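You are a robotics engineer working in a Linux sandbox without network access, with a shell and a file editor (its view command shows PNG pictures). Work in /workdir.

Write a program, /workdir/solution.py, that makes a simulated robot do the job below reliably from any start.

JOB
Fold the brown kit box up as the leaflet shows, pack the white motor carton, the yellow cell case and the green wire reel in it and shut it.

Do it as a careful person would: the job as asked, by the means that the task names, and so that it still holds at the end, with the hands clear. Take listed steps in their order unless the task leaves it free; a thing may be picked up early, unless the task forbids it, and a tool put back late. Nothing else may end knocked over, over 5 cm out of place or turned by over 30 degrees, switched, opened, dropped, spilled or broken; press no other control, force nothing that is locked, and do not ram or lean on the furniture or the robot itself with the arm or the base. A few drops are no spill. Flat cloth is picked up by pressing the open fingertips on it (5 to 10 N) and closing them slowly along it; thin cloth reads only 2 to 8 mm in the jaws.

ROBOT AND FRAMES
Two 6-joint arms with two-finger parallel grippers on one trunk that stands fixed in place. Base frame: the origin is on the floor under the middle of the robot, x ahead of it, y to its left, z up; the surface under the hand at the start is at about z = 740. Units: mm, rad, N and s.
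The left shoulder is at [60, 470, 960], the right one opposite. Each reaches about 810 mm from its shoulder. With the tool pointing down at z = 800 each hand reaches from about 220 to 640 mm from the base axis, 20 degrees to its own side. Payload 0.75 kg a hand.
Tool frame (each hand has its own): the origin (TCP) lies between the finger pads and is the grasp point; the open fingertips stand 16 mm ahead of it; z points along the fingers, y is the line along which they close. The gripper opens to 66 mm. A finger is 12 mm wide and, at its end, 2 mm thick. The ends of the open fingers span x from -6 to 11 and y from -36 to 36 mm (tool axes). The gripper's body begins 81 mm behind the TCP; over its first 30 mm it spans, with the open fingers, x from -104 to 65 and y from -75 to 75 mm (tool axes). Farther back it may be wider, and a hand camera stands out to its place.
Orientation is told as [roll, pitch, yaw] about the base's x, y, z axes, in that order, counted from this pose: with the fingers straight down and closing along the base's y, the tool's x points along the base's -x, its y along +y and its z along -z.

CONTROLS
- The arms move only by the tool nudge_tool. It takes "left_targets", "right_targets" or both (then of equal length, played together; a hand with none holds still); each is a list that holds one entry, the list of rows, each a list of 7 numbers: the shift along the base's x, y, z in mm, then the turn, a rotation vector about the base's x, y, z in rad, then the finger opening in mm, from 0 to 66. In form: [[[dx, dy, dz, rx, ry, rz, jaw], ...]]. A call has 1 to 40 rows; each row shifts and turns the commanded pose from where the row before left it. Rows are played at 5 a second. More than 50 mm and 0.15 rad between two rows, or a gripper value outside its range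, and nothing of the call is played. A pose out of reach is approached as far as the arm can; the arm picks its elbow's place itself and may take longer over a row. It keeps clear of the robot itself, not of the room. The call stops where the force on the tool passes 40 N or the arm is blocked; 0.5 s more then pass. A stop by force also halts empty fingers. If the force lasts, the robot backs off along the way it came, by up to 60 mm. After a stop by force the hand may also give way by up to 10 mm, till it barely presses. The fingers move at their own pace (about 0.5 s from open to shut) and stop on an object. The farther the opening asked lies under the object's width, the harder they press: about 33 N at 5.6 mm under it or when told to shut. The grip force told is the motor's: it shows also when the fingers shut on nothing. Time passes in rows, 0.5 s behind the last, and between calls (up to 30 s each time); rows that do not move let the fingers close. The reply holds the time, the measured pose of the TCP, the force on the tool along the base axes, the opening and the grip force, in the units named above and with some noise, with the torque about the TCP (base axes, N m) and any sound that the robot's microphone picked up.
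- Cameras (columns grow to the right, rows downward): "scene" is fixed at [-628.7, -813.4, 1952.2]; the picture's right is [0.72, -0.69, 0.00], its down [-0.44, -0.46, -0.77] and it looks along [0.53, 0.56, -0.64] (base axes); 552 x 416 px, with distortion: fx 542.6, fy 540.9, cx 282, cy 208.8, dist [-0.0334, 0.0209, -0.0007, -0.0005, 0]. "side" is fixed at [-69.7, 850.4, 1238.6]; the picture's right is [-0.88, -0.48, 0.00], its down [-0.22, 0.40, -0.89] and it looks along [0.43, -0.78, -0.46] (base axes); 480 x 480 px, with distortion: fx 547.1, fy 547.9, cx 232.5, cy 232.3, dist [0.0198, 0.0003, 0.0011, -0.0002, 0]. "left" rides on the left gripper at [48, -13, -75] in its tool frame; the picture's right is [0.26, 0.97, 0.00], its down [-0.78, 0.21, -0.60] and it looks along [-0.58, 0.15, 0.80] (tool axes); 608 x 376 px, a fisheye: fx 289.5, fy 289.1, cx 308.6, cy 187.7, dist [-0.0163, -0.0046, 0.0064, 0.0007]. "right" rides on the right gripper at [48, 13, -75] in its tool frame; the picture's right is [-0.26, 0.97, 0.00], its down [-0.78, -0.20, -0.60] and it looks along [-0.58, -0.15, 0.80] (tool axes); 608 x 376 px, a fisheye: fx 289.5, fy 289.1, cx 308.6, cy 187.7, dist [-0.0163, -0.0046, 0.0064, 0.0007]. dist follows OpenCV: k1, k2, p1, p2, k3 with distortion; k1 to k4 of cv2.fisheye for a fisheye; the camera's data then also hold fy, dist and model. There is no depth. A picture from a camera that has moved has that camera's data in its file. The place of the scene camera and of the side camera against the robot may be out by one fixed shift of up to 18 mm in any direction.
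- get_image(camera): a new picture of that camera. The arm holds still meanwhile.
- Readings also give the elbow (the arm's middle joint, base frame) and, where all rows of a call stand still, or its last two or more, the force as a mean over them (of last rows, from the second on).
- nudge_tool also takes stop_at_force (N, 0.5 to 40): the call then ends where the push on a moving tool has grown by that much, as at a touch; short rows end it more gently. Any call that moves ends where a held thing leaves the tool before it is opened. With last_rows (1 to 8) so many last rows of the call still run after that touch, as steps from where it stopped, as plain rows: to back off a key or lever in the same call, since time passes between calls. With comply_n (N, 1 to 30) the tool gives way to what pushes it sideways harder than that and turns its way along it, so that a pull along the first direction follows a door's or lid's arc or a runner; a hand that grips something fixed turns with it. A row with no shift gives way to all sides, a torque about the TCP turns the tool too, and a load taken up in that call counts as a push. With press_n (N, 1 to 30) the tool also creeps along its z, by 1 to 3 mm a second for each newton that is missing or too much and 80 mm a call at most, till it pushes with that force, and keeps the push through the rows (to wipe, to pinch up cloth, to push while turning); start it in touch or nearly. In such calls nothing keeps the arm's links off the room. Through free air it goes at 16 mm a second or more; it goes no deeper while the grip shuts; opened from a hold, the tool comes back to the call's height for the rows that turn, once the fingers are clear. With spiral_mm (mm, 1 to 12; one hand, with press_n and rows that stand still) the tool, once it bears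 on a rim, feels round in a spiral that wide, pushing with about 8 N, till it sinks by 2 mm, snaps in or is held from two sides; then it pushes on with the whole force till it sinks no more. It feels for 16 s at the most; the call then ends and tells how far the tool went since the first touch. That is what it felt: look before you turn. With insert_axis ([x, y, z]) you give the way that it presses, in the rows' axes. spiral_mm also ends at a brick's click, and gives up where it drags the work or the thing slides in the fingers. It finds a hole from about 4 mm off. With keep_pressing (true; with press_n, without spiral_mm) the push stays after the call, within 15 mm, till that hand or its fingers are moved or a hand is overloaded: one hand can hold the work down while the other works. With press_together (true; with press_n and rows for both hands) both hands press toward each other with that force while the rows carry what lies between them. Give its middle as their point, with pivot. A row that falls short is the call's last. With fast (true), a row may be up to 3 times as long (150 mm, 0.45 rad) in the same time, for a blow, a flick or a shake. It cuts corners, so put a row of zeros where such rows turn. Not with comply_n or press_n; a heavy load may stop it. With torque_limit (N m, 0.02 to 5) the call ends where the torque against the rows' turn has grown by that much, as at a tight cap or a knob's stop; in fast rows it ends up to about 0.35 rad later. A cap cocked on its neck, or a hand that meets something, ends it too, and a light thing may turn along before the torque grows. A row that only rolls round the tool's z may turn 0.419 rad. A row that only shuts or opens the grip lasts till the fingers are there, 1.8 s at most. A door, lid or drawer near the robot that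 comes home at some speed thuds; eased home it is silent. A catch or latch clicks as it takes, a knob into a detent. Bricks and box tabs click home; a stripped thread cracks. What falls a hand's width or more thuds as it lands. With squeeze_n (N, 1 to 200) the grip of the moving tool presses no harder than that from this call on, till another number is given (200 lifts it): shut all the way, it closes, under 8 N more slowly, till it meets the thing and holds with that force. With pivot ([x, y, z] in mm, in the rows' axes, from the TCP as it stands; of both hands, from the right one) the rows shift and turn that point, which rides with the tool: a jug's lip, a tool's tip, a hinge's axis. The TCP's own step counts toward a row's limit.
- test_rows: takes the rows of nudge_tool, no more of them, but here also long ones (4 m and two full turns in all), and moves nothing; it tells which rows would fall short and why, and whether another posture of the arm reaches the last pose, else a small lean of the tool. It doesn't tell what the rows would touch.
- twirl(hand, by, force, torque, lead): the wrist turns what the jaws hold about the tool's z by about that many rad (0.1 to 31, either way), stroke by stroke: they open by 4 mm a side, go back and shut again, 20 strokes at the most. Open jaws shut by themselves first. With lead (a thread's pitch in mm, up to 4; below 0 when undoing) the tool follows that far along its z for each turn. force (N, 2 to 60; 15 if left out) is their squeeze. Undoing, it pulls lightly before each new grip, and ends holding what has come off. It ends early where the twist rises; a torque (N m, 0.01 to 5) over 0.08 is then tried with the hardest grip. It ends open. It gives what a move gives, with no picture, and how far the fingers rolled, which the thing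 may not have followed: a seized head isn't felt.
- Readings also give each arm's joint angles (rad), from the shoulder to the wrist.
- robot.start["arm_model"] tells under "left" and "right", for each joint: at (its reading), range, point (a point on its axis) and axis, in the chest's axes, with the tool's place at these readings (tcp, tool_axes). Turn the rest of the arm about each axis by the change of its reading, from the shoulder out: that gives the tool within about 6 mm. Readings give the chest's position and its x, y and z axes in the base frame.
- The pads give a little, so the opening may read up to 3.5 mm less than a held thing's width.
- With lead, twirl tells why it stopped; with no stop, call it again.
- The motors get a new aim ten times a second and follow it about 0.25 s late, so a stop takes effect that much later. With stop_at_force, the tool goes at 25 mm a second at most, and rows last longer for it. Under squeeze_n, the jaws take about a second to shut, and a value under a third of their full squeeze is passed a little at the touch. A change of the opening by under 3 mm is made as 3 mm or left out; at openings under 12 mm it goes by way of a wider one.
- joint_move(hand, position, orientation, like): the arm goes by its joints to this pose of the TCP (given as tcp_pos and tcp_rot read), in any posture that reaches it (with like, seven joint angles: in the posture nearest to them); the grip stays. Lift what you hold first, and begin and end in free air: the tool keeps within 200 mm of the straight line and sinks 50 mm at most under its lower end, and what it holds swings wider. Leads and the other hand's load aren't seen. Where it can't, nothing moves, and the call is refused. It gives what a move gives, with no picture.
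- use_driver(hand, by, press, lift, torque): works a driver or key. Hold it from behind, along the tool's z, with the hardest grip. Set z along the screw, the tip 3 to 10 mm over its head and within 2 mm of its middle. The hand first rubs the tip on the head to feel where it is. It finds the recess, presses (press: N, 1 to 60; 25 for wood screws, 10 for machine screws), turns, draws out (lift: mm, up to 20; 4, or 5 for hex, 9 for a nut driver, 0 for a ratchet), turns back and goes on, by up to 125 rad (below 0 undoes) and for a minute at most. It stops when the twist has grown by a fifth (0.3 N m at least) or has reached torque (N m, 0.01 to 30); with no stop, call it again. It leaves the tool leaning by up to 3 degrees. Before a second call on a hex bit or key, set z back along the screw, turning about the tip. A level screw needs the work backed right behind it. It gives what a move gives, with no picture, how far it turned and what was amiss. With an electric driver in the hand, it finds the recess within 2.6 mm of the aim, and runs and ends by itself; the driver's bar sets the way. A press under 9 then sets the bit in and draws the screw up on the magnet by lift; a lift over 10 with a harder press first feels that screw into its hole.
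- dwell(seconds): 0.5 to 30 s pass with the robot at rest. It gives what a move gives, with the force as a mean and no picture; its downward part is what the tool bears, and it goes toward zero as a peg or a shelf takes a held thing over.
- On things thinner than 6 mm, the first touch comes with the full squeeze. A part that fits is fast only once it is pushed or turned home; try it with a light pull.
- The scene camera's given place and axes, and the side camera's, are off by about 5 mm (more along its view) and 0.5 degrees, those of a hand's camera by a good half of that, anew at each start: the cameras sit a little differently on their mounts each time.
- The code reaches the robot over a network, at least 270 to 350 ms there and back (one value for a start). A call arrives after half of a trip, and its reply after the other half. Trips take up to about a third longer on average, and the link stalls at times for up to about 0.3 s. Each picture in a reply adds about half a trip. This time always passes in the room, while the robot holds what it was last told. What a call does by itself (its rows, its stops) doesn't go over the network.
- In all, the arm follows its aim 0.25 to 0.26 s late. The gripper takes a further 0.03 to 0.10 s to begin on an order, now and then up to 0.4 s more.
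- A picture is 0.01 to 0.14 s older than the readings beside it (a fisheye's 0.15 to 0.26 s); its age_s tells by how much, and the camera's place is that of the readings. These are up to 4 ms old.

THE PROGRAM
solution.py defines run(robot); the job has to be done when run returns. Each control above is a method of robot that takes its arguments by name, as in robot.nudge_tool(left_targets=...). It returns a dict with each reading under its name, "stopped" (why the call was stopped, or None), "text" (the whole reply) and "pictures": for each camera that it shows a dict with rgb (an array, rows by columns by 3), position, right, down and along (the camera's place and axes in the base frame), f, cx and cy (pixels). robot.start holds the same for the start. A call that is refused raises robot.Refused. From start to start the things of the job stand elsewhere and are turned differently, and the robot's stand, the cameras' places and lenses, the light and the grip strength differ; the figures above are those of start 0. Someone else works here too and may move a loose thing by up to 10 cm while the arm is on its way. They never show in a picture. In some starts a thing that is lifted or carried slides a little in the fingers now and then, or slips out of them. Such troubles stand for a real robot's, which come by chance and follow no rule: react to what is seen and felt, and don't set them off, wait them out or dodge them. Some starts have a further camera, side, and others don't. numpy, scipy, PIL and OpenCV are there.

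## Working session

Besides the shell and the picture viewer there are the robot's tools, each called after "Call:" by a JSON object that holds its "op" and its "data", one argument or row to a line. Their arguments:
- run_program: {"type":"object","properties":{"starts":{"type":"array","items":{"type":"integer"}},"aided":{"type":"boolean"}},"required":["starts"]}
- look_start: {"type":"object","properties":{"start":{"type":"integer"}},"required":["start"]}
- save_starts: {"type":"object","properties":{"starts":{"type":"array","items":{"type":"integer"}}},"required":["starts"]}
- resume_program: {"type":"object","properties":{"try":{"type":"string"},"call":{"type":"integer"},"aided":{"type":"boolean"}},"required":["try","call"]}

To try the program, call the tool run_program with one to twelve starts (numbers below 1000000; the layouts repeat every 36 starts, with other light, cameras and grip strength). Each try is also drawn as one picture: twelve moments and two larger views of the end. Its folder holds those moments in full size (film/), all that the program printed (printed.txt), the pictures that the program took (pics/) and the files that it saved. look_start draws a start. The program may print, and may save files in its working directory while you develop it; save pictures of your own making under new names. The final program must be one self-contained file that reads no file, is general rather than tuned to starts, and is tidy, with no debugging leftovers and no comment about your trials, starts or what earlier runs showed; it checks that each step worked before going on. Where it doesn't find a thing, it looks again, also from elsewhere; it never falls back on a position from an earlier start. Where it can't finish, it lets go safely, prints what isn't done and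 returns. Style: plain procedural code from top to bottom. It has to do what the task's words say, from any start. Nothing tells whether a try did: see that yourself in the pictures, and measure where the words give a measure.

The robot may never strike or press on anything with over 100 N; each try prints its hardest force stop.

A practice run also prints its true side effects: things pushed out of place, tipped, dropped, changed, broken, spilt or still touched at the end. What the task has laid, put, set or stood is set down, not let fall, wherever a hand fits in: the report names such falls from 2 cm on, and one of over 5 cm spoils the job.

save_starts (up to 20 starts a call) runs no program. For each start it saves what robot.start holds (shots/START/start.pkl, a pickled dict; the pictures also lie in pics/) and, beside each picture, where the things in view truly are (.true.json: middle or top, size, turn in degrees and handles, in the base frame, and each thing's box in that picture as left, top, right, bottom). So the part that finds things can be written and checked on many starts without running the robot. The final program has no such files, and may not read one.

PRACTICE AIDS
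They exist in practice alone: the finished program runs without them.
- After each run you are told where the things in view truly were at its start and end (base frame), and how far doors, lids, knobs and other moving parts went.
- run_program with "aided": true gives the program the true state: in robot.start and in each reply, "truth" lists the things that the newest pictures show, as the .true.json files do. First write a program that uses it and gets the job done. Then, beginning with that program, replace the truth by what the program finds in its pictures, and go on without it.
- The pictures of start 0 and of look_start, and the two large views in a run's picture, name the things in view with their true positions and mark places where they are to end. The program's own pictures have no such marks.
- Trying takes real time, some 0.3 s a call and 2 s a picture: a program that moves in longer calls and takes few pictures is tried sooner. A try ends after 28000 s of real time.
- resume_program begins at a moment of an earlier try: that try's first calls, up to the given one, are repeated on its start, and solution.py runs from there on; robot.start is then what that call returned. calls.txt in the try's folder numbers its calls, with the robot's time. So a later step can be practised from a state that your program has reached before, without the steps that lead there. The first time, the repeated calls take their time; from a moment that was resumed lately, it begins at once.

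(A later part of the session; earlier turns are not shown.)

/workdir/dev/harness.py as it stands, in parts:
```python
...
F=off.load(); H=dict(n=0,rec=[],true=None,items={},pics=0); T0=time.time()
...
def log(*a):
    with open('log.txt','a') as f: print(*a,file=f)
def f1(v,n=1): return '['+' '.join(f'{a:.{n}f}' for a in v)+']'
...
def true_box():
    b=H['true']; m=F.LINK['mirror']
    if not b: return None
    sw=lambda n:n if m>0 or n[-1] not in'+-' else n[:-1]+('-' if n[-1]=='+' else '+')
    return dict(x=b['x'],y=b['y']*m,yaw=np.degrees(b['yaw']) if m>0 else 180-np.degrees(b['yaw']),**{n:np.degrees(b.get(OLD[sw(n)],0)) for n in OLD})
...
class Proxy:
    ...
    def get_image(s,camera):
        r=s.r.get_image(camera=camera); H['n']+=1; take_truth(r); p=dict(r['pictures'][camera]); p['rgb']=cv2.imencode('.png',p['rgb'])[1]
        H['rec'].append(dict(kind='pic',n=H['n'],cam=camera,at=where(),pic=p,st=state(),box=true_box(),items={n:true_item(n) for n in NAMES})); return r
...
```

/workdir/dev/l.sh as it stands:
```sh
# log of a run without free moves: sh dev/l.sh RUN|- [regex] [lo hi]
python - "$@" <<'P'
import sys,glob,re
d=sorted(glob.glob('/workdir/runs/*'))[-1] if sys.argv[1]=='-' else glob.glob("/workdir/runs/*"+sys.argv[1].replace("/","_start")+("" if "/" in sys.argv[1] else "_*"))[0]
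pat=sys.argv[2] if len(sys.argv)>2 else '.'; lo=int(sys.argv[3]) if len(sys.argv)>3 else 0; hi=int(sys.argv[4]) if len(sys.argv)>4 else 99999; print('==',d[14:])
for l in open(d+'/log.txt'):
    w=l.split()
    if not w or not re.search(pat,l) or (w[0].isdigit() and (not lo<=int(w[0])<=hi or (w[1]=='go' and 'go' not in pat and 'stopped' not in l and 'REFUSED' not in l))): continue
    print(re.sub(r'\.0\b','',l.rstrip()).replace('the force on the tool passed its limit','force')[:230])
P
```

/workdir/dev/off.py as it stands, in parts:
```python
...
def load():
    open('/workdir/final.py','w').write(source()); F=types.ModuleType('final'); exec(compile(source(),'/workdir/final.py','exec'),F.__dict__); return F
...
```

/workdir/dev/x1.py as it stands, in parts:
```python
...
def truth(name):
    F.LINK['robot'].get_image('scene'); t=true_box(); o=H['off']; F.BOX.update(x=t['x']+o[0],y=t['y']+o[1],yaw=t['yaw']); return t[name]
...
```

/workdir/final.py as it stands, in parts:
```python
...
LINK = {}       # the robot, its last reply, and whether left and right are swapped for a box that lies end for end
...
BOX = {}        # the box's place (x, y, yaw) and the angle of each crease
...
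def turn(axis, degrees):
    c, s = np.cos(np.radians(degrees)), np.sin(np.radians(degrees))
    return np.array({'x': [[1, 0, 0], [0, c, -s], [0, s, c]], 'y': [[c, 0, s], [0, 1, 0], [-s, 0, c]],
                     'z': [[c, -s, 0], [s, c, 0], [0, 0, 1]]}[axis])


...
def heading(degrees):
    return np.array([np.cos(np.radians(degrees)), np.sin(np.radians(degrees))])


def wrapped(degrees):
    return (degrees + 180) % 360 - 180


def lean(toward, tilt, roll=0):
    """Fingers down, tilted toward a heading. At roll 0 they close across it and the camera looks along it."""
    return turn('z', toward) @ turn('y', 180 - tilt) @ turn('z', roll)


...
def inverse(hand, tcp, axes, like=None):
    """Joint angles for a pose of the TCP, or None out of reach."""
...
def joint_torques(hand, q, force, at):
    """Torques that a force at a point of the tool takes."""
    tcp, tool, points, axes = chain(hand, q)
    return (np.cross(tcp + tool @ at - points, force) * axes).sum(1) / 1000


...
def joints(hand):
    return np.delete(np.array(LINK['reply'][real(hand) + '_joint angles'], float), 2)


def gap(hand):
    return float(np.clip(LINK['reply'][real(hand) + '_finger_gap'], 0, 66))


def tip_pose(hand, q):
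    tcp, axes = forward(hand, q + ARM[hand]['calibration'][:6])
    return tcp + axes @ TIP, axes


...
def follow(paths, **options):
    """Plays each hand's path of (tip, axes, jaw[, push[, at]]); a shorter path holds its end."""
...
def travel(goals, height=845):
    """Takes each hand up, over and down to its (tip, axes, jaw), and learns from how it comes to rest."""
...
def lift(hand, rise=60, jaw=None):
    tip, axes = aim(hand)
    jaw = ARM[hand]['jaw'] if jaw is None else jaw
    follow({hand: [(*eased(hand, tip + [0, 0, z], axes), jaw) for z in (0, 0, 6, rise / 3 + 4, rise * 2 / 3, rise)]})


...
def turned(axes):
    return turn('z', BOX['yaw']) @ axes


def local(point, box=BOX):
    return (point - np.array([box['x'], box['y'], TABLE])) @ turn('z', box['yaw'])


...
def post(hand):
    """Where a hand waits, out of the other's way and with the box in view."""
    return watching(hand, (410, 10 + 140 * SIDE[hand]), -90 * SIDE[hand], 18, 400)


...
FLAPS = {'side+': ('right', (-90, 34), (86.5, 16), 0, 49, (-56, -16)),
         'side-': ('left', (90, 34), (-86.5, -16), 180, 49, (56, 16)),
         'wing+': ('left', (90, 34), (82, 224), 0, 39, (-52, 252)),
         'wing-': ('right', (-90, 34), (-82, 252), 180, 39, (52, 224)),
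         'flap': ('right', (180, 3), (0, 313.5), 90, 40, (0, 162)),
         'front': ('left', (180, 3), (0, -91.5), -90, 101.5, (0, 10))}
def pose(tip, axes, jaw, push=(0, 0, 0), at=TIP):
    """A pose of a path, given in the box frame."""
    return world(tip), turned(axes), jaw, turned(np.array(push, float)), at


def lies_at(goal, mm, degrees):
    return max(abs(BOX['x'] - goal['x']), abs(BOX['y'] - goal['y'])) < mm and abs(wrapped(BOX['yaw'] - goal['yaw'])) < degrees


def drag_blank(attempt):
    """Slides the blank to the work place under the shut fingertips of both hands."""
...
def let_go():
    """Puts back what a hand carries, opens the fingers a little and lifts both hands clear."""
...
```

```bash
cd /workdir; sh dev/l.sh 067/8 'bend|pin' 100 120 | cut -c1-150; sh dev/l.sh 059/14 'push_over' 140 175 | cut -c1-150;  sh dev/l.sh 067/8 'bend|pin|roll' 184 236 | cut -c1-170
```

```text
== 067_start8
101 pin:822 l [-57.3 -15.5 4.9] d[-1.3 0.5 1.9] r[-0.2 0.5 -0.2] F[-3 1 21] g0
103 bend_flap:858 r [78.1 15.6 46.8] d[1 -0.4 0.3] r[0.2 0.1 0.6] F[9 7 2] g22.4
104 bend_flap:858 r [35.5 19 19.3] d[-3.9 3 -1.2] r[0.6 -0.1 0.1] F[13 14 21] g19.4
106 bend_flap:864 r [87.5 14.9 101.9] d[1 -1.1 0.7] r[-0 -0 0.1] F[1 1 -5] g18.4
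107 bend_flap:866 l [-55 -15.9 73.8] d[1 0.1 0.8] r[0.1 -0.5 0.2] F[0 0 -5] g0
112 pin:822 r [55.7 15.3 4.8] d[-0.3 -0.7 1.8] r[0.2 0.4 0.5] F[2 1 20] g0
114 bend_flap:858 l [-80.2 -16.6 47.8] d[-3 -0.6 1.4] r[0.3 0.4 0.1] F[-14 4 -3] g22.4
115 bend_flap:858 l [-40.2 -15.2 21.1] d[-0.7 0.8 0.6] r[-0.2 0.4 -1.1] F[-5 0 18] g17.6
117 bend_flap:864 l [-88.7 -15.3 101.6] d[-2.3 0.7 0.4] r[0.3 -0.1 0.3] F[3 0 -4] g17.6
118 bend_flap:866 r [56.3 16.2 74.8] d[0.3 0.2 1.8] r[-0.2 0.3 -0.1] F[-1 -0 -4] g0
== 059_start14
143 push_over:907 r [43.8 19 23.8] d[4.4 -1 4.3] r[0.4 -0.2 0.7] F[-0 -1 3] g33.1 stopped in row 33 (right hand): force at 40 N (the readin
152 push_over:907 r [36 22.8 20.8] d[-2.2 2.8 4.7] r[0.5 0.2 0.1] F[-0 0 4] g23.2 stopped in row 33 (right hand): force at 40 N (the readin
168 push_over:907 l [-45.4 -23.6 23] d[-6 -3.6 3.5] r[-0.3 0.9 -0] F[-10 -0 19] g19.8
170 push_over:912 l [-88.7 -21.9 98.6] d[-2.2 -1.9 -1.7] r[-0.3 -0.6 0.2] F[1 0 -4] g17.9
171 push_over:914 r [54.1 18.7 72.2] d[2.1 -1.3 -0.8] r[0.2 -0.3 -0.4] F[1 1 -4] g0
== 067_start8
185 pin:822 r [-0.8 7.6 6] d[-0.8 -2.4 3] r[-0.2 0.9 0.6] F[0 1 21] g0
187 bend_flap:858 l [-0.6 -146.6 56.3] d[-0.6 5.4 5] r[0.8 0.1 0.2] F[1 -5 -5] g60.6
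189 bend_flap:864 l [-1.4 -168.7 91.5] d[-1.4 1.6 3.7] r[0.2 0.4 0.2] F[2 0 -6] g59.8
190 bend_flap:866 r [0.2 9.2 72.1] d[0.2 -0.8 -0.9] r[-0.1 -0.1 -0.2] F[2 1 -5] g0
195 pin:822 r [-1.4 8.4 5.6] d[-1.4 -1.6 2.6] r[-0.2 0.6 0.4] F[1 1 22] g0
197 bend_flap:858 l [0.6 -143 55.6] d[0.6 9 4.4] r[1 0.4 0.1] F[0 -3 -6] g60
199 bend_flap:864 l [-1.5 -170.9 90.1] d[-1.5 -0.6 2.3] r[0.1 0.2 0.4] F[1 -0 -5] g59.8
200 bend_flap:866 r [1.4 9.2 71.7] d[1.4 -0.8 -1.3] r[-0.2 -0.4 0] F[2 1 -4] g0
205 pin:822 r [-0.1 24 2.5] d[-0.1 -1 -0.5] r[0 0.6 0.5] F[-4 -4 21] g0
207 roll_front:907 l [-46.1 -130.4 66.7] d[-1.1 -0.9 3.7] r[0.2 0.2 0.1] F[0 -3 -3] g0
208 roll_front:911 l [-46 -82.4 27.3] d[-1 -0.9 4.3] r[0.3 -0.4 0.2] F[10 -9 11] g22.2
209 roll_front:916 l [-47 -84 25.7] d[-2 4.1 12.7] r[1.2 0.4 0.2] F[8 -5 32] g18
210 roll_front:918 l [-46.1 -84.2 25.7] d[-1.1 3.9 11.7] r[1 0.2 0.1] F[4 -3 3] g17.8
211 roll_front:919 r [-1.3 25.8 77.3] d[-1.3 0.8 -0.7] r[0 -0.1 -0] F[-1 -0 -5] g0
213 roll_front:921 r [65 -86.2 50.1] d[0.1 0.5 -2.1] r[-0.2 -0.7 -0.6] F[-2 -1 29] g0
214 roll_front:923 l [-46.6 -85.8 26.4] d[-1.6 2.3 6.4] r[0.6 0.2 0.3] F[0 1 -6] g17.6
215 roll_front:926 l [-42.8 -86.7 85.1] d[2.2 1.4 0.1] r[0.5 -0.7 -0.3] F[1 -1 -5] g49.6
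216 roll_front:927 r [65.3 -87.5 109.8] d[0.4 -0.9 -2.4] r[0 0.3 0.3] F[0 1 -5] g0
221 pin:822 r [-0 24.6 1.8] d[-0 -0.4 -1.2] r[0.4 0.4 0.6] F[-1 -1 19] g0
223 roll_front:907 l [-44.3 -127.7 65.2] d[0.7 1.8 2.2] r[0.2 -0.1 -0.2] F[0 -1 -5] g0
224 roll_front:911 l [-45.9 -85.6 22.7] d[-0.9 -4.2 -0.3] r[2.8 -0.9 0.2] F[-6 4 5] g20.6 stopped in row 32 (left hand): the held thing left the tool; the commanded pose 
225 roll_front:911 l [-44.4 -83.4 20] d[0.6 -1.9 -3] r[0.1 -0.2 0.2] F[6 -8 4] g22.4 | r [-0.9 24.9 2] d[-0.9 -0.1 -1] r[0.4 0.8 0.6] F[-9 -10 15] g0
226 roll_front:916 l [-45.8 -88.7 16.4] d[-0.8 -0.6 3.4] r[0.3 0.3 -0] F[2 -4 24] g8.6
227 roll_front:918 l [-44.9 -88.1 16.4] d[0.1 -0 2.4] r[0.3 0.2 -0.1] F[-2 -0 1] g8.4
228 roll_front:919 r [1.6 25.5 74.4] d[1.6 0.5 -3.6] r[0.1 -0.1 -0.1] F[-4 -4 -4] g0
230 roll_front:921 r [65.8 -86.2 52.5] d[1 0.5 0.3] r[0.2 -0.9 -0.7] F[8 21 30] g0  ['heard: click, click']
231 roll_front:923 l [-43.5 -88.1 18.5] d[1.5 0 -1.5] r[-0.1 -0.2 0.2] F[2 -1 -4] g13.6
232 roll_front:926 l [-43.4 -87 84.1] d[1.6 1.1 -0.9] r[0.4 0.1 0] F[2 -0 -3] g49.6
233 roll_front:927 r [65.7 -86.2 108.4] d[0.8 0.4 -3.8] r[0.3 -0.1 -0.2] F[1 2 -4] g0
```

```bash
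cd /workdir; cat >> dev/x1.py <<'E'
OLD={'side+': ('left', (86.5, -55), 0, 49, 90, 8), 'side-': ('left', (-86.5, -55), 180, 49, -90, 8),
         'wing+': ('right', (82, 255), 0, 39, -90, 8), 'wing-': ('right', (-82, 255), 180, 39, 90, 8),
         'flap': ('right', (0, 313.5), 90, 40, 90, 8), 'inner': ('left', (0, -147.4), -90, 45.1, -90, 3)}
def two(name,bias=0,sq=7,inward=7,push=14,top=8,leanby=None,go=False,rate=.8,wait=4,inset=15):
    hand,crease,outward,length,toward,_=OLD[name]
    frame,origin=F.turn('z',outward),np.r_[crease,1.5]; upright=F.lean(toward,leanby if leanby is not None else 8 if name=='side-' else 5)
    def at(x,z,apart,tilt,jaw,push=0,inward=0):
        rolled=frame@F.turn('y',-tilt-bias); half,axes=rolled@[apart/2,0,0],rolled@upright
        return F.pose(origin+frame@[x,0,z]+half,axes,min(jaw,66),frame@[-inward,0,-push],F.TIP-axes.T@half*np.clip((tilt+3)/1.5,-1,1))
    def tips():
        tip,axes=F.tip_pose(hand,F.joints(hand)); a=axes[:,1]@F.turned(frame); a=a*np.sign(a[0]); c=(F.local(tip)-[*crease,0])@frame; g=F.gap(hand)
        i,o=c-a*g/2,c+a*g/2; return f'({i[0]:.0f},{i[2]:.1f})({o[0]:.0f},{o[1]:.0f},{o[2]:.1f})'
    g=length+inset; x=-inset; s=[]; x0=np.array([F.BOX['x'],F.BOX['y'],F.BOX['yaw']]); t0=-6
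    def low(t): return max(1.5,-1.5-g*np.sin(np.radians(t)))
    if go: F.travel({hand:at(x+6,18,g,t0,g)})
    F.follow({hand:[at(x+6,low(t0)+z,g,t0,g) for z in (12,12,6,2.5)]+[at(x+out,low(t0),g,t0,g,1) for out in (6,4,2,0,-2,-3)]+[at(x-3,low(t0),g,t0,g,p,i) for p,i in ((5,0),(10,inward/3),(push,inward*2/3),(push,inward))]},squeeze_n=200); s.append(tips())
    F.follow({hand:[at(x-3,low(t0),g,t0,length-8,push,inward)]*wait},squeeze_n=sq); s.append(tips())
    F.follow({hand:[at(x-3,low(t),g,t,length-8,push,np.interp(t,[-1,4],[inward,0])) for t in np.r_[t0:1:rate,2:top:2,top]]}); s.append(tips()); box=dict(F.BOX); a=truth(name); new=dict(F.BOX); F.BOX.update(box)
    gg=F.gap(hand); F.follow({hand:[at(x,1.5,g,2,gg+4,8),at(x,3,g,0,gg+6),at(x+2,8,g,0,g+6),at(x+4,18,g,-2,g)]},squeeze_n=200); b=truth(name)
    log('TRIAL',name,f'bias {bias} sq {sq} in {inward} lean {leanby}:','|'.join(s),f'-> {a:.1f} rest {b:.1f}',f1(F.wrapped(np.array([F.BOX['x'],F.BOX['y'],F.BOX['yaw']])-x0),0))
def home():
    if not F.lies_at(F.WORK,10,4): F.lift('left',70); F.travel({h:F.post(h) for h in F.SIDE}); F.drag_blank(0); F.travel({h:F.post(h) for h in F.SIDE}); truth('side+'); return True
E
cat > solution.py <<'E'
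import sys; sys.path.insert(0,'/workdir/dev')
import harness, x1
from harness import F
def go():
    for name in ('side+','side-'):
        first=True
        for bias,sq,inw in ((0,7,7),(-1.5,7,7),(1.5,7,7),(0,7,5),(0,5,5),(0,10,8)):
            x1.two(name,bias,sq,inw,go=x1.home() or first); first=False
def run(robot): harness.go(robot,'truth',('067',85),go)
E
```

```text
(no output)
```

Call:
{"op": "resume_program", "data": {
  "try": "067_start14",
  "call": 85,
  "aided": true
}}

```text
start 14: the program ran to its end; ended at 262 s after 16 calls; force stops 1, the hardest at 41 N; side effects: none; picture: runs/070_start14/film.png
truly, at the start (base frame, mm): brown kit box middle [398.0, -18.0, 741.0], turned 173.0 degrees; white motor carton middle [512.0, 276.0, 755.0], turned -154.0 degrees; brown kit box inside top [398.0, -20.0, 743.0], turned 173.0 degrees; yellow cell case middle [334.0, -409.0, 751.0], turned -22.0 degrees; green wire reel middle [361.0, 366.0, 754.0], turned 20.0 degrees; brown kit box back wall middle [385.0, -133.0, 741.0], turned to -0.0 degrees (shut 90.0, open 0.0); brown kit box right back ear middle [274.0, -120.0, 741.0], turned to 0.0 degrees (shut 90.0, open 0.0); brown kit box right front ear middle [301.0, 111.0, 741.0], turned to -0.0 degrees (shut 90.0, open 0.0); brown kit box inner wall middle [418.0, 153.0, 741.0], turned to 0.0 degrees (shut 90.0, open 0.0); brown kit box wall top middle [415.0, 125.0, 741.0], turned to -0.0 degrees (shut 90.0, open 0.0); brown kit box front wall middle [411.0, 98.0, 741.0], turned to -0.0 degrees (shut 90.0, open 0.0); brown kit box lid middle [372.0, -244.0, 741.0], turned to 0.0 degrees (shut 90.0, open 0.0); brown kit box right lid wing middle [271.0, -235.0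, 741.0], turned to 0.0 degrees (shut 90.0, open 0.0); brown kit box right side middle [288.0, -5.0, 741.0], turned to 0.0 degrees (shut 90.0, open 0.0); brown kit box left back ear middle [495.0, -146.0, 741.0], turned to 0.0 degrees (shut 90.0, open 0.0); brown kit box left lid wing middle [472.0, -259.0, 741.0], turned to 0.0 degrees (shut 90.0, open 0.0)
truly, at the end (base frame, mm): brown kit box middle [421.0, 90.0, 741.0], turned 180.0 degrees; white motor carton middle [519.0, 404.0, 755.0], turned -179.0 degrees; brown kit box inside top [421.0, 88.0, 743.0], turned 180.0 degrees; yellow cell case middle [310.0, -429.0, 751.0], turned -1.0 degrees; green wire reel middle [368.0, 402.0, 754.0], turned 35.0 degrees; brown kit box right side middle [310.0, 90.0, 742.0], turned to 0.1 degrees (shut 90.0, open 0.0); brown kit box right front ear middle [311.0, 208.0, 742.0], turned to 0.1 degrees (shut 90.0, open 0.0); brown kit box front wall middle [422.0, 206.0, 742.0], turned to 0.1 degrees (shut 90.0, open 0.0); brown kit box wall top middle [422.0, 234.0, 742.0], turned to 0.0 degrees (shut 90.0, open 0.0); brown kit box inner wall middle [422.0, 261.0, 742.0], turned to 0.0 degrees (shut 90.0, open 0.0); brown kit box right back ear middle [310.0, -26.0, 742.0], turned to 0.0 degrees (shut 90.0, open 0.0); brown kit box back wall middle [421.0, -27.0, 742.0], turned to 0.0 degrees (shut 90.0, open 0.0); brown kit box left side middle [532.0, 89.0, 742.0], turned to 0.1 degrees (shut 90.0, open 0.0); brown kit box left front ear middle [533.0, 207.0, 742.0], turned to 0.0 degrees (shut 90.0, open 0.0); brown kit box left back ear middle [532.0, -27.0, 742.0], turned to 0.2 degrees (shut 90.0, open 0.0); brown kit box right lid wing middle [319.0, -141.0,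 742.0], turned to 0.2 degrees (shut 90.0, open 0.0)
truly, parts that move: brown kit box back wall turns from 90 (shut) to 0 (open) degrees: -0 at the start, -0 to -0 on the way, 0 at the end; brown kit box right back ear turns from 90 (shut) to 0 (open) degrees: 0 at the start, 0 to 0 on the way, 0 at the end; brown kit box right front ear turns from 90 (shut) to 0 (open) degrees: -0 at the start, -0 to 0.1 on the way, 0.1 at the end; brown kit box inner wall turns from 90 (shut) to 0 (open) degrees: 0 at the start, 0 to 0 on the way, 0 at the end; brown kit box wall top turns from 90 (shut) to 0 (open) degrees: -0 at the start, -0 to -0 on the way, 0 at the end; brown kit box front wall turns from 90 (shut) to 0 (open) degrees: -0 at the start, -0 to 0.1 on the way, 0.1 at the end; brown kit box lid turns from 90 (shut) to 0 (open) degrees: 0 at the start, 0 to 0 on the way, 0 at the end; brown kit box right lid wing turns from 90 (shut) to 0 (open) degrees: 0 at the start, 0 to 0.2 on the way, 0.2 at the end
trouble stopped in row 14 (left hand): the force on the tool passed its limit at 41 N (the readings are from after the stop); the commanded pose is now the measured one
```

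```bash
cd /workdir; sh dev/l.sh - 'TROUBLE|Error|wall|pin'; grep TRIAL runs/070*/log.txt
```

```text
== 070_start14
TROUBLE stopped in row 14 (left hand): force at 41 N (the readings are from after the stop); the commanded pose is now the measured one
wall 15 t 261.4
TRIAL side+ bias 0 sq 7 in 7 lean None: (-14,5.1)(52,-1,-1.0)|(-14,5.2)(52,-0,-1.0)|(-16,2.4)(33,-0,9.2) -> 0.0 rest 0.1 [2 0 0]
```

```bash
cd /workdir; python - <<'E'
s=open('dev/x1.py').read()
a=s.index("    F.follow({hand:[at(x+6,low(t0)+z"); b=s.index("box=dict(F.BOX); a=truth(name); new=")
s=s[:a]+'''    F.follow({hand:[at(x+6,low(t0)+z,g,t0,g) for z in (12,12,6,2.5)]+[at(x+out,low(t0),g,t0,g,0,i) for out,i in ((6,0),(4,1),(2,2),(0,3),(-2,3.5),(-3,4),(-3,4))]},squeeze_n=200); s.append(tips())
    tip,axes=F.tip_pose(hand,F.joints(hand)); x=min(((F.local(tip)-origin)@frame)[0]-g/2,x+1)
    F.follow({hand:[at(x,low(t0),g,t0,g,p,i) for p,i in ((4,4),(8,inward),(push,inward))]+[at(x,low(t0),g,t0,length-8,push,inward)]*wait},squeeze_n=sq); s.append(tips())
    F.follow({hand:[at(x,low(t),g,t,length-8,push,np.interp(t,[-1,4],[inward,0])) for t in np.r_[t0:1:rate,2:top:2,top]]}); s.append(tips()); '''+s[b:]
s=s.replace("sq=7,inward=7,push=14","sq=7,inward=7,push=11")
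s=s.replace("F.follow({hand:[at(x,1.5,g,2,gg+4,8),at(x,3,g,0,gg+6),at(x+2,8,g,0,g+6),at(x+4,18,g,-2,g)]},squeeze_n=200)","F.follow({hand:[at(x,1.5,g,2,gg+4,8),at(x,3,g,0,gg+6),at(x+2,8,g,0,g+6),at(x+4,18,g,-2,g)]},squeeze_n=200)")
open('dev/x1.py','w').write(s)
E
cat > solution.py <<'E'
import sys; sys.path.insert(0,'/workdir/dev')
import harness, x1
from harness import F,log
def go():
    for name in ('side+','side-'):
        first=True
        for bias,sq,inw in ((0,7,7),(-1.5,7,7),(1.5,7,7),(0,7,5),(0,5,5),(0,10,8)):
            try: x1.two(name,bias,sq,inw,go=x1.home() or first); first=False
            except F.Trouble as e: log('TRIAL',str(e)[:80]); F.let_go(); x1.truth(name); first=True
def run(robot): harness.go(robot,'truth',('067',85),go)
E
```

```text
(no output)
```

Call:
{"op": "resume_program", "data": {
  "try": "067_start14",
  "call": 85,
  "aided": true
}}

```text
start 14: the program ran to its end; ended at 701 s after 171 calls; force stops 0; side effects: none; picture: runs/071_start14/film.png
truly, at the start (base frame, mm): brown kit box middle [398.0, -18.0, 741.0], turned 173.0 degrees; white motor carton middle [512.0, 276.0, 755.0], turned -154.0 degrees; brown kit box inside top [398.0, -20.0, 743.0], turned 173.0 degrees; yellow cell case middle [334.0, -409.0, 751.0], turned -22.0 degrees; green wire reel middle [361.0, 366.0, 754.0], turned 20.0 degrees; brown kit box back wall middle [385.0, -133.0, 741.0], turned to -0.0 degrees (shut 90.0, open 0.0); brown kit box right back ear middle [274.0, -120.0, 741.0], turned to 0.0 degrees (shut 90.0, open 0.0); brown kit box right front ear middle [301.0, 111.0, 741.0], turned to -0.0 degrees (shut 90.0, open 0.0); brown kit box inner wall middle [418.0, 153.0, 741.0], turned to 0.0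 degrees (shut 90.0, open 0.0); brown kit box wall top middle [415.0, 125.0, 741.0], turned to -0.0 degrees (shut 90.0, open 0.0); brown kit box front wall middle [411.0, 98.0, 741.0], turned to -0.0 degrees (shut 90.0, open 0.0); brown kit box lid middle [372.0, -244.0, 741.0], turned to 0.0 degrees (shut 90.0, open 0.0); brown kit box right lid wing middle [271.0, -235.0, 741.0], turned to 0.0 degrees (shut 90.0, open 0.0); brown kit box right side middle [288.0, -5.0, 741.0], turned to 0.0 degrees (shut 90.0, open 0.0); brown kit box left back ear middle [495.0, -146.0, 741.0], turned to 0.0 degrees (shut 90.0, open 0.0); brown kit box left lid wing middle [472.0, -259.0, 741.0], turned to 0.0 degrees (shut 90.0, open 0.0)
truly, at the end (base frame, mm): brown kit box middle [395.0, 81.0, 742.0], turned -175.0 degrees; white motor carton middle [519.0, 404.0, 755.0], turned -179.0 degrees; brown kit box inside top [396.0, 80.0, 743.0], turned -175.0 degrees; yellow cell case middle [310.0, -429.0, 751.0], turned -1.0 degrees; green wire reel middle [368.0, 402.0, 754.0], turned 35.0 degrees; brown kit box left side middle [506.0, 91.0, 742.0], turned to 0.0 degrees (shut 90.0, open 0.0); brown kit box left front ear middle [496.0, 208.0, 742.0], turned to 0.1 degrees (shut 90.0, open 0.0); brown kit box front wall middle [386.0, 197.0, 742.0], turned to 0.0 degrees (shut 90.0, open 0.0); brown kit box wall top middle [383.0, 225.0, 742.0], turned to 0.0 degrees (shut 90.0, open 0.0); brown kit box left back ear middle [516.0, -25.0, 742.0], turned to 0.3 degrees (shut 90.0, open 0.0); brown kit box inner wall middle [381.0, 252.0, 742.0], turned to 0.0 degrees (shut 90.0, open 0.0); brown kit box back wall middle [405.0, -34.0, 742.0], turned to -0.0 degrees (shut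 90.0, open 0.0); brown kit box right side middle [285.0, 72.0, 742.0], turned to 0.1 degrees (shut 90.0, open 0.0); brown kit box right front ear middle [275.0, 189.0, 742.0], turned to 0.1 degrees (shut 90.0, open 0.0); brown kit box left lid wing middle [516.0, -140.0, 742.0], turned to 0.2 degrees (shut 90.0, open 0.0); brown kit box right back ear middle [295.0, -43.0, 742.0], turned to 0.3 degrees (shut 90.0, open 0.0)
truly, parts that move: brown kit box back wall turns from 90 (shut) to 0 (open) degrees: -0 at the start, -0 to -0 on the way, -0 at the end; brown kit box right back ear turns from 90 (shut) to 0 (open) degrees: 0 at the start, 0 to 0.4 on the way, 0.3 at the end; brown kit box right front ear turns from 90 (shut) to 0 (open) degrees: -0 at the start, -0 to 0.1 on the way, 0.1 at the end; brown kit box inner wall turns from 90 (shut) to 0 (open) degrees: 0 at the start, 0 to 0 on the way, 0 at the end; brown kit box wall top turns from 90 (shut) to 0 (open) degrees: -0 at the start, -0 to -0 on the way, 0 at the end; brown kit box front wall turns from 90 (shut) to 0 (open) degrees: -0 at the start, -0 to 0.1 on the way, 0 at the end; brown kit box lid turns from 90 (shut) to 0 (open) degrees: 0 at the start, 0 to 0 on the way, 0 at the end; brown kit box right lid wing turns from 90 (shut) to 0 (open) degrees: 0 at the start, 0 to 0.2 on the way, 0.2 at the end
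```

```bash
cd /workdir; sh dev/l.sh - 'TROUBLE|Error|wall|pin'; grep TRIAL runs/071*/log.txt
```

```text
== 071_start14
wall 168 t 700.3
TRIAL side+ bias 0 sq 7 in 7 lean None: (-26,9.5)(40,-1,2.2)|(-25,6.1)(33,-1,-0.2)|(-16,2.0)(24,-2,7.8) -> 0.7 rest 0.7 [13 1 -1]
TRIAL side+ bias -1.5 sq 7 in 7 lean None: (-20,8.2)(45,-1,-0.6)|(-20,7.2)(44,-1,-1.2)|(-20,2.3)(39,-0,8.6) -> 11.1 rest 0.0 [7 -1 -1]
TRIAL side+ bias 1.5 sq 7 in 7 lean None: (-24,6.8)(42,-2,1.4)|(-25,4.2)(38,-3,-0.7)|(-19,2.1)(27,-1,9.7) -> 0.1 rest 0.1 [9 -1 -1]
TRIAL side+ bias 0 sq 7 in 5 lean None: (-24,8.5)(41,-3,1.0)|(-18,4.4)(39,-4,-1.2)|(-15,1.8)(25,-2,7.6) -> 0.0 rest 0.1 [13 -2 -1]
TRIAL side+ bias 0 sq 5 in 5 lean None: (-26,9.1)(40,1,1.5)|(-28,5.9)(37,-1,-1.0)|(-23,2.5)(25,0,9.1) -> 0.1 rest 0.2 [7 -1 -1]
TRIAL side+ bias 0 sq 10 in 8 lean None: (-26,9.8)(40,-0,2.4)|(-19,4.2)(24,-3,-0.6)|(-18,2.8)(24,-2,8.6) -> -0.0 rest 0.0 [24 -4 -3]
TRIAL side- bias 0 sq 7 in 7 lean None: (-22,7.9)(44,-3,0.4)|(-20,7.1)(42,-4,0.5)|(-16,2.3)(28,-2,8.1) -> 0.7 rest 0.7 [-10 -0 2]
TRIAL side- bias -1.5 sq 7 in 7 lean None: (-22,10.3)(43,-8,1.5)|(-16,7.2)(31,-5,0.6)|(-13,2.0)(27,-3,6.4) -> 0.0 rest 0.0 [-24 -2 4]
TRIAL side- bias 1.5 sq 7 in 7 lean None: (-23,6.6)(43,-4,0.9)|(-24,4.8)(37,-4,-0.3)|(-19,2.8)(24,-4,9.4) -> 0.2 rest 0.2 [-15 -3 3]
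TRIAL side- bias 0 sq 7 in 5 lean None: (-22,8.5)(43,-4,1.3)|(-13,4.0)(30,-4,-0.7)|(-14,3.1)(27,-3,8.4) -> 0.0 rest 0.1 [-21 -3 3]
TRIAL side- bias 0 sq 5 in 5 lean None: (-22,8.2)(43,-5,1.0)|(-23,6.9)(41,-5,0.0)|(-19,2.3)(27,-3,8.3) -> 0.4 rest 0.4 [-10 -2 2]
TRIAL side- bias 0 sq 10 in 8 lean None: (-23,8.0)(42,-4,0.6)|(-18,4.6)(25,-4,-0.5)|(-18,2.1)(24,-4,7.5) -> 0.0 rest 0.0 [-24 -4 4]
```

```bash
cd /workdir/dev; cat > t.py <<'E'
import sys; sys.path.insert(0,'/workdir/dev')
import numpy as np, off
F=off.load(); F.BOX.update(x=420,y=80,yaw=180); np.set_printoptions(precision=2,suppress=True)
for name,(hand,leaning,crease,outward,length,spot) in F.FLAPS.items():
  for lb in ((leaning[1],15) if leaning[1]>15 else (leaning[1],)):
    frame=F.turn('z',outward); p,R,*_=F.pose(np.r_[crease,0]+frame@[length-30,0,5],frame@F.turn('y',6)@frame.T@F.lean(leaning[0],lb),60)
    q=F.inverse(hand,p-R@F.TIP,R)
    if q is None: print(name,lb,'none'); continue
    W=F.turned(frame); J=np.array([F.joint_torques(hand,q,W[:,i],F.TIP) for i in range(3)])
    C=J@np.diag(1/F.STIFFNESS)@J.T*1000; dq=(F.inverse(hand,p+[0,0,10]-R@F.TIP,R)-q)*1000
    print(name,lb,q,'\n  defl for -7N',-7*C[0],'K diag',np.diag(np.linalg.inv(C)),'Kyz',np.linalg.inv(C)[1,2].round(2),'dq/10mm',dq,'band->y',J[1]*F.DEAD_BAND*1000)
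E
python t.py
```

```text
side+ 34 [ 1.06  0.8   1.51  0.67  0.33 -1.13] 
  defl for -7N [-18.91   5.25   3.64] K diag [0.9  3.57 1.47] Kyz 1.84 dq/10mm [  0.   -22.52   3.43 -33.39  15.14  35.35] band->y [-0.76  4.3   2.99 -0.08  0.38  0.  ]
side+ 15 [ 1.12  0.9   1.18  0.03  0.78 -0.48] 
  defl for -7N [-20.26   6.71   2.81] K diag [0.68 2.01 1.07] Kyz 1.05 dq/10mm [  0.   -18.84   0.26  -0.56  18.57   0.8 ] band->y [-0.76  4.45  2.87 -0.1   0.93 -0.  ]
side- 34 [ 0.49  1.01  1.07  0.7   0.97 -1.43] 
  defl for -7N [-13.02  -8.28  -4.51] K diag [1.42 1.13 0.95] Kyz 0.7 dq/10mm [  0.   -20.33   4.32  -6.9   12.25  12.4 ] band->y [-1.4   2.31  1.37 -0.22  0.12  0.  ]
side- 15 [ 0.58  1.12  0.74  0.29  1.24 -1.06] 
  defl for -7N [-13.64 -10.    -3.67] K diag [1.32 0.97 0.87] Kyz 0.56 dq/10mm [  0.   -17.34   0.42  -1.64  16.21   5.12] band->y [-1.4   2.72  1.45 -0.26  0.51  0.  ]
wing+ 34 [ 1.1   1.03  1.01  0.34  0.54 -0.74] 
  defl for -7N [-23.69  -7.6    3.32] K diag [0.83 3.57 1.14] Kyz -1.63 dq/10mm [  0.   -20.21   4.56  -8.47  14.75   9.95] band->y [ 0.81 -4.42 -2.54  0.09 -0.66 -0.  ]
wing+ 15 none
wing- 34 [ 0.37  0.86  1.37  0.77  0.92 -1.65] 
  defl for -7N [-10.81   5.78  -4.66] K diag [1.4  0.92 1.1 ] Kyz -0.62 dq/10mm [  0.   -21.58   3.6   -9.22  13.02  15.45] band->y [ 1.35 -1.77 -1.17  0.22  0.08  0.  ]
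wing- 15 [ 0.48  0.89  1.19  0.32  1.05 -1.24] 
  defl for -7N [-10.79   6.91  -3.96] K diag [1.35 0.78 1.04] Kyz -0.51 dq/10mm [  0.   -18.9    0.26  -3.34  17.68   6.79] band->y [ 1.35 -2.28 -1.47  0.26 -0.34  0.  ]
flap 3 [0.53 0.55 1.87 0.11 0.63 0.44] 
  defl for -7N [-11.18  -2.7    2.5 ] K diag [0.9  1.37 1.78] Kyz -0.96 dq/10mm [  0.   -24.36  -0.48  -3.58  24.69   4.46] band->y [-0.68 -4.28 -3.42 -0.08 -0.97  0.  ]
front 3 [0.53 0.55 1.87 0.11 0.63 0.44] 
  defl for -7N [-11.18   2.71   2.51] K diag [0.9  1.37 1.78] Kyz 0.96 dq/10mm [  0.   -24.34  -0.48  -3.56  24.68   4.44] band->y [ 0.68  4.28  3.42  0.08  0.97 -0.  ]
```

```bash
cd /workdir; cat >> dev/x1.py <<'E'
def pair(kind,N=7,leans=(34,34),roll=6,top=12,down=2,dz=-2,g=60,go=False,step=1.5,more=()):
    names=[kind+'+',kind+'-']; ats={}; tp={}
    for name,leanby in zip(names,leans):
      def make(name=name,leanby=leanby):
        hand,leaning,crease,outward,length,spot=F.FLAPS[name]
        frame,origin=F.turn('z',outward),np.r_[crease[0],0 if kind=='side' else 238,1.5]; rolled=frame@F.turn('y',roll)
        axes=rolled@frame.T@F.lean(leaning[0],leanby); half=rolled@[g/2,0,0]; corner=5*np.sin(np.radians(leanby))
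        def at(angle,clear=0,N=0,dz=0,down=0):
            c,s=F.heading(angle); x,z=length*c+1.5*s+clear,length*s-1.5*c+dz+corner
            return F.pose(origin+frame@[x,0,z]-half,axes,g,frame@[-N,0,-down],F.TIP+axes.T@half)
        def tips():
            tip,a=F.tip_pose(hand,F.joints(hand)); a=a[:,1]@F.turned(frame); a=a*np.sign(a[0]); o=(F.local(tip)-origin+[0,0,1.5])@frame+a*F.gap(hand)/2
            return f'({o[0]:.0f},{o[1]:.0f},{o[2]-corner:.1f})'
        ats[hand]=at; tp[hand]=tips
      make()
    def both(keys,**k): F.follow({h:[ats[h](*key) for key in keys] for h in ats},**k); s.append(''.join(t() for t in tp.values()))
    if go:
        for h in ats: F.travel({h:ats[h](0,8,0,22)})
    s=[]; x0=np.array([F.BOX['x'],F.BOX['y'],F.BOX['yaw']])
    both([(0,8,0,z) for z in (14,14,8,3)]+[(0,c,0,dz,down) for c in (5,3,1.5,0)]+[(0,0,n,dz,down) for n in (.3*N,.6*N,.8*N,N,N)],squeeze_n=200)
    both([(0,0,N,z) for z in np.linspace(dz-1,0,4)]+[(a,0,N) for a in np.r_[1:top:step,top,top]])
    box=dict(F.BOX)
    def look(): F.LINK['robot'].get_image('scene'); t=true_box(); s.append('-> '+' '.join(f'{t[n]:.1f}' for n in names)+f" z{H['T']['brown kit box']['centre'][2]:.0f}"); return min(t[n] for n in names)
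    a=look()
    for t in more:
        if a<3: break
        both([(a,0,np.interp(a,[25,60],[N,2.5])) for a in np.r_[top+2:t:2,t]]); top=t; a=look()
    both([(top,c,n) for c,n in ((0,N/3),(2,0),(6,0))]+[(top,14,0,10)]); s.pop(); truth(names[0])
    log('TRIAL',kind,f'N{N} lean{leans} down{down},{dz}:','|'.join(s),f1(F.wrapped(np.array([F.BOX['x'],F.BOX['y'],F.BOX['yaw']])-x0),0))
E
cat > solution.py <<'E'
import sys; sys.path.insert(0,'/workdir/dev')
import harness, x1
from harness import F,log
def go():
    for kind,leans in (('side',(20,20)),('wing',(34,15))):
        for i,N in enumerate((5,7,9)): x1.pair(kind,N,leans,go=True)
        x1.pair(kind,7,leans,go=True,more=(20,30,45)); F.travel({h:F.post(h) for h in F.SIDE})
def run(robot): harness.go(robot,'truth',('067',85),go)
E
```

```text
(no output)
```

Call:
{"op": "resume_program", "data": {
  "try": "067_start14",
  "call": 85,
  "aided": true
}}

```text
start 14: the program ran to its end; ended at 349 s after 58 calls; force stops 0; side effects: none; picture: runs/072_start14/film.png
truly, at the start (base frame, mm): brown kit box middle [398.0, -18.0, 741.0], turned 173.0 degrees; white motor carton middle [512.0, 276.0, 755.0], turned -154.0 degrees; brown kit box inside top [398.0, -20.0, 743.0], turned 173.0 degrees; yellow cell case middle [334.0, -409.0, 751.0], turned -22.0 degrees; green wire reel middle [361.0, 366.0, 754.0], turned 20.0 degrees; brown kit box back wall middle [385.0, -133.0, 741.0], turned to -0.0 degrees (shut 90.0, open 0.0); brown kit box right back ear middle [274.0, -120.0, 741.0], turned to 0.0 degrees (shut 90.0, open 0.0); brown kit box right front ear middle [301.0, 111.0, 741.0], turned to -0.0 degrees (shut 90.0, open 0.0); brown kit box inner wall middle [418.0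, 153.0, 741.0], turned to 0.0 degrees (shut 90.0, open 0.0); brown kit box wall top middle [415.0, 125.0, 741.0], turned to -0.0 degrees (shut 90.0, open 0.0); brown kit box front wall middle [411.0, 98.0, 741.0], turned to -0.0 degrees (shut 90.0, open 0.0); brown kit box lid middle [372.0, -244.0, 741.0], turned to 0.0 degrees (shut 90.0, open 0.0); brown kit box right lid wing middle [271.0, -235.0, 741.0], turned to 0.0 degrees (shut 90.0, open 0.0); brown kit box right side middle [288.0, -5.0, 741.0], turned to 0.0 degrees (shut 90.0, open 0.0); brown kit box left back ear middle [495.0, -146.0, 741.0], turned to 0.0 degrees (shut 90.0, open 0.0); brown kit box left lid wing middle [472.0, -259.0, 741.0], turned to 0.0 degrees (shut 90.0, open 0.0)
truly, at the end (base frame, mm): brown kit box middle [432.0, 77.0, 742.0], turned 177.0 degrees; white motor carton middle [519.0, 404.0, 755.0], turned -179.0 degrees; brown kit box inside top [432.0, 75.0, 743.0], turned 177.0 degrees; yellow cell case middle [310.0, -429.0, 751.0], turned -1.0 degrees; green wire reel middle [368.0, 402.0, 754.0], turned 35.0 degrees; brown kit box lid flap middle [416.0, -257.0, 742.0], turned to 0.2 degrees (shut 90.0, open 0.0); brown kit box inner wall middle [441.0, 248.0, 742.0], turned to 0.1 degrees (shut 90.0, open 0.0); brown kit box wall top middle [440.0, 221.0, 742.0], turned to 0.1 degrees (shut 90.0, open 0.0); brown kit box front wall middle [438.0, 193.0, 742.0], turned to 0.2 degrees (shut 90.0, open 0.0); brown kit box lid middle [421.0, -150.0, 741.0], turned to 0.0 degrees (shut 90.0, open 0.0); brown kit box right front ear middle [327.0, 199.0, 742.0], turned to 1.1 degrees (shut 90.0, open 0.0); brown kit box left lid wing middle [522.0, -159.0, 742.0], turned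 to 0.1 degrees (shut 90.0, open 0.0); brown kit box right lid wing middle [320.0, -149.0, 742.0], turned to 0.0 degrees (shut 90.0, open 0.0); brown kit box left front ear middle [549.0, 189.0, 742.0], turned to 0.7 degrees (shut 90.0, open 0.0); brown kit box right side middle [321.0, 82.0, 742.0], turned to 0.5 degrees (shut 90.0, open 0.0); brown kit box back wall middle [427.0, -39.0, 742.0], turned to -0.0 degrees (shut 90.0, open 0.0)
truly, parts that move: brown kit box back wall turns from 90 (shut) to 0 (open) degrees: -0 at the start, -1.1 to 0.1 on the way, -0 at the end; brown kit box right back ear turns from 90 (shut) to 0 (open) degrees: 0 at the start, -0.1 to 0.2 on the way, 0.1 at the end; brown kit box right front ear turns from 90 (shut) to 0 (open) degrees: -0 at the start, -0 to 1.1 on the way, 1.1 at the end; brown kit box inner wall turns from 90 (shut) to 0 (open) degrees: 0 at the start, 0 to 0.1 on the way, 0.1 at the end; brown kit box wall top turns from 90 (shut) to 0 (open) degrees: -0 at the start, -0 to 0.1 on the way, 0.1 at the end; brown kit box front wall turns from 90 (shut) to 0 (open) degrees: -0 at the start, -0.2 to 0.3 on the way, 0.2 at the end; brown kit box lid turns from 90 (shut) to 0 (open) degrees: 0 at the start, -0.9 to 0.1 on the way, 0 at the end; brown kit box right lid wing turns from 90 (shut) to 0 (open) degrees: 0 at the start, 0 to 0.2 on the way, 0 at the end
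```

```bash
cd /workdir; sh dev/l.sh - 'TROUBLE|Error|wall|pin'; grep TRIAL runs/072*/log.txt
```

```text
== 072_start14
wall 60 t 348.8
TRIAL side N5 lean(20, 20) down2,-2: (47,-1,1.4)(50,1,0.2)|(48,2,6.6)(48,2,7.4)|-> 0.1 0.1 z748 [1 1 0]
TRIAL side N7 lean(20, 20) down2,-2: (48,-1,1.1)(48,1,-0.7)|(49,1,7.9)(48,1,10.7)|-> 0.1 0.1 z750 [-1 -1 0]
TRIAL side N9 lean(20, 20) down2,-2: (44,-1,2.0)(53,1,-0.8)|(48,4,5.9)(49,2,9.5)|-> -0.1 0.0 z749 [1 -1 -0]
TRIAL side N7 lean(20, 20) down2,-2: (47,-1,0.8)(51,1,0.7)|(48,2,5.1)(49,2,11.3)|-> -0.1 0.1 z749 [2 -3 -0]
TRIAL wing N5 lean(34, 15) down2,-2: (39,1,-0.8)(42,-0,0.3)|(42,-4,1.1)(41,-1,9.3)|-> 0.2 0.2 z745 [2 0 -0]
TRIAL wing N7 lean(34, 15) down2,-2: (40,3,-0.0)(42,-0,0.1)|(41,-3,2.4)(42,-0,9.5)|-> 0.1 0.2 z745 [2 1 -0]
TRIAL wing N9 lean(34, 15) down2,-2: (39,1,0.9)(42,-1,-0.1)|(41,-3,3.1)(41,1,11.6)|-> 0.1 0.0 z746 [2 2 -0]
TRIAL wing N7 lean(34, 15) down2,-2: (39,1,-1.2)(43,-0,-0.2)|(41,-4,-0.0)(40,0,8.6)|-> -0.0 0.0 z745 [2 2 -0]
```

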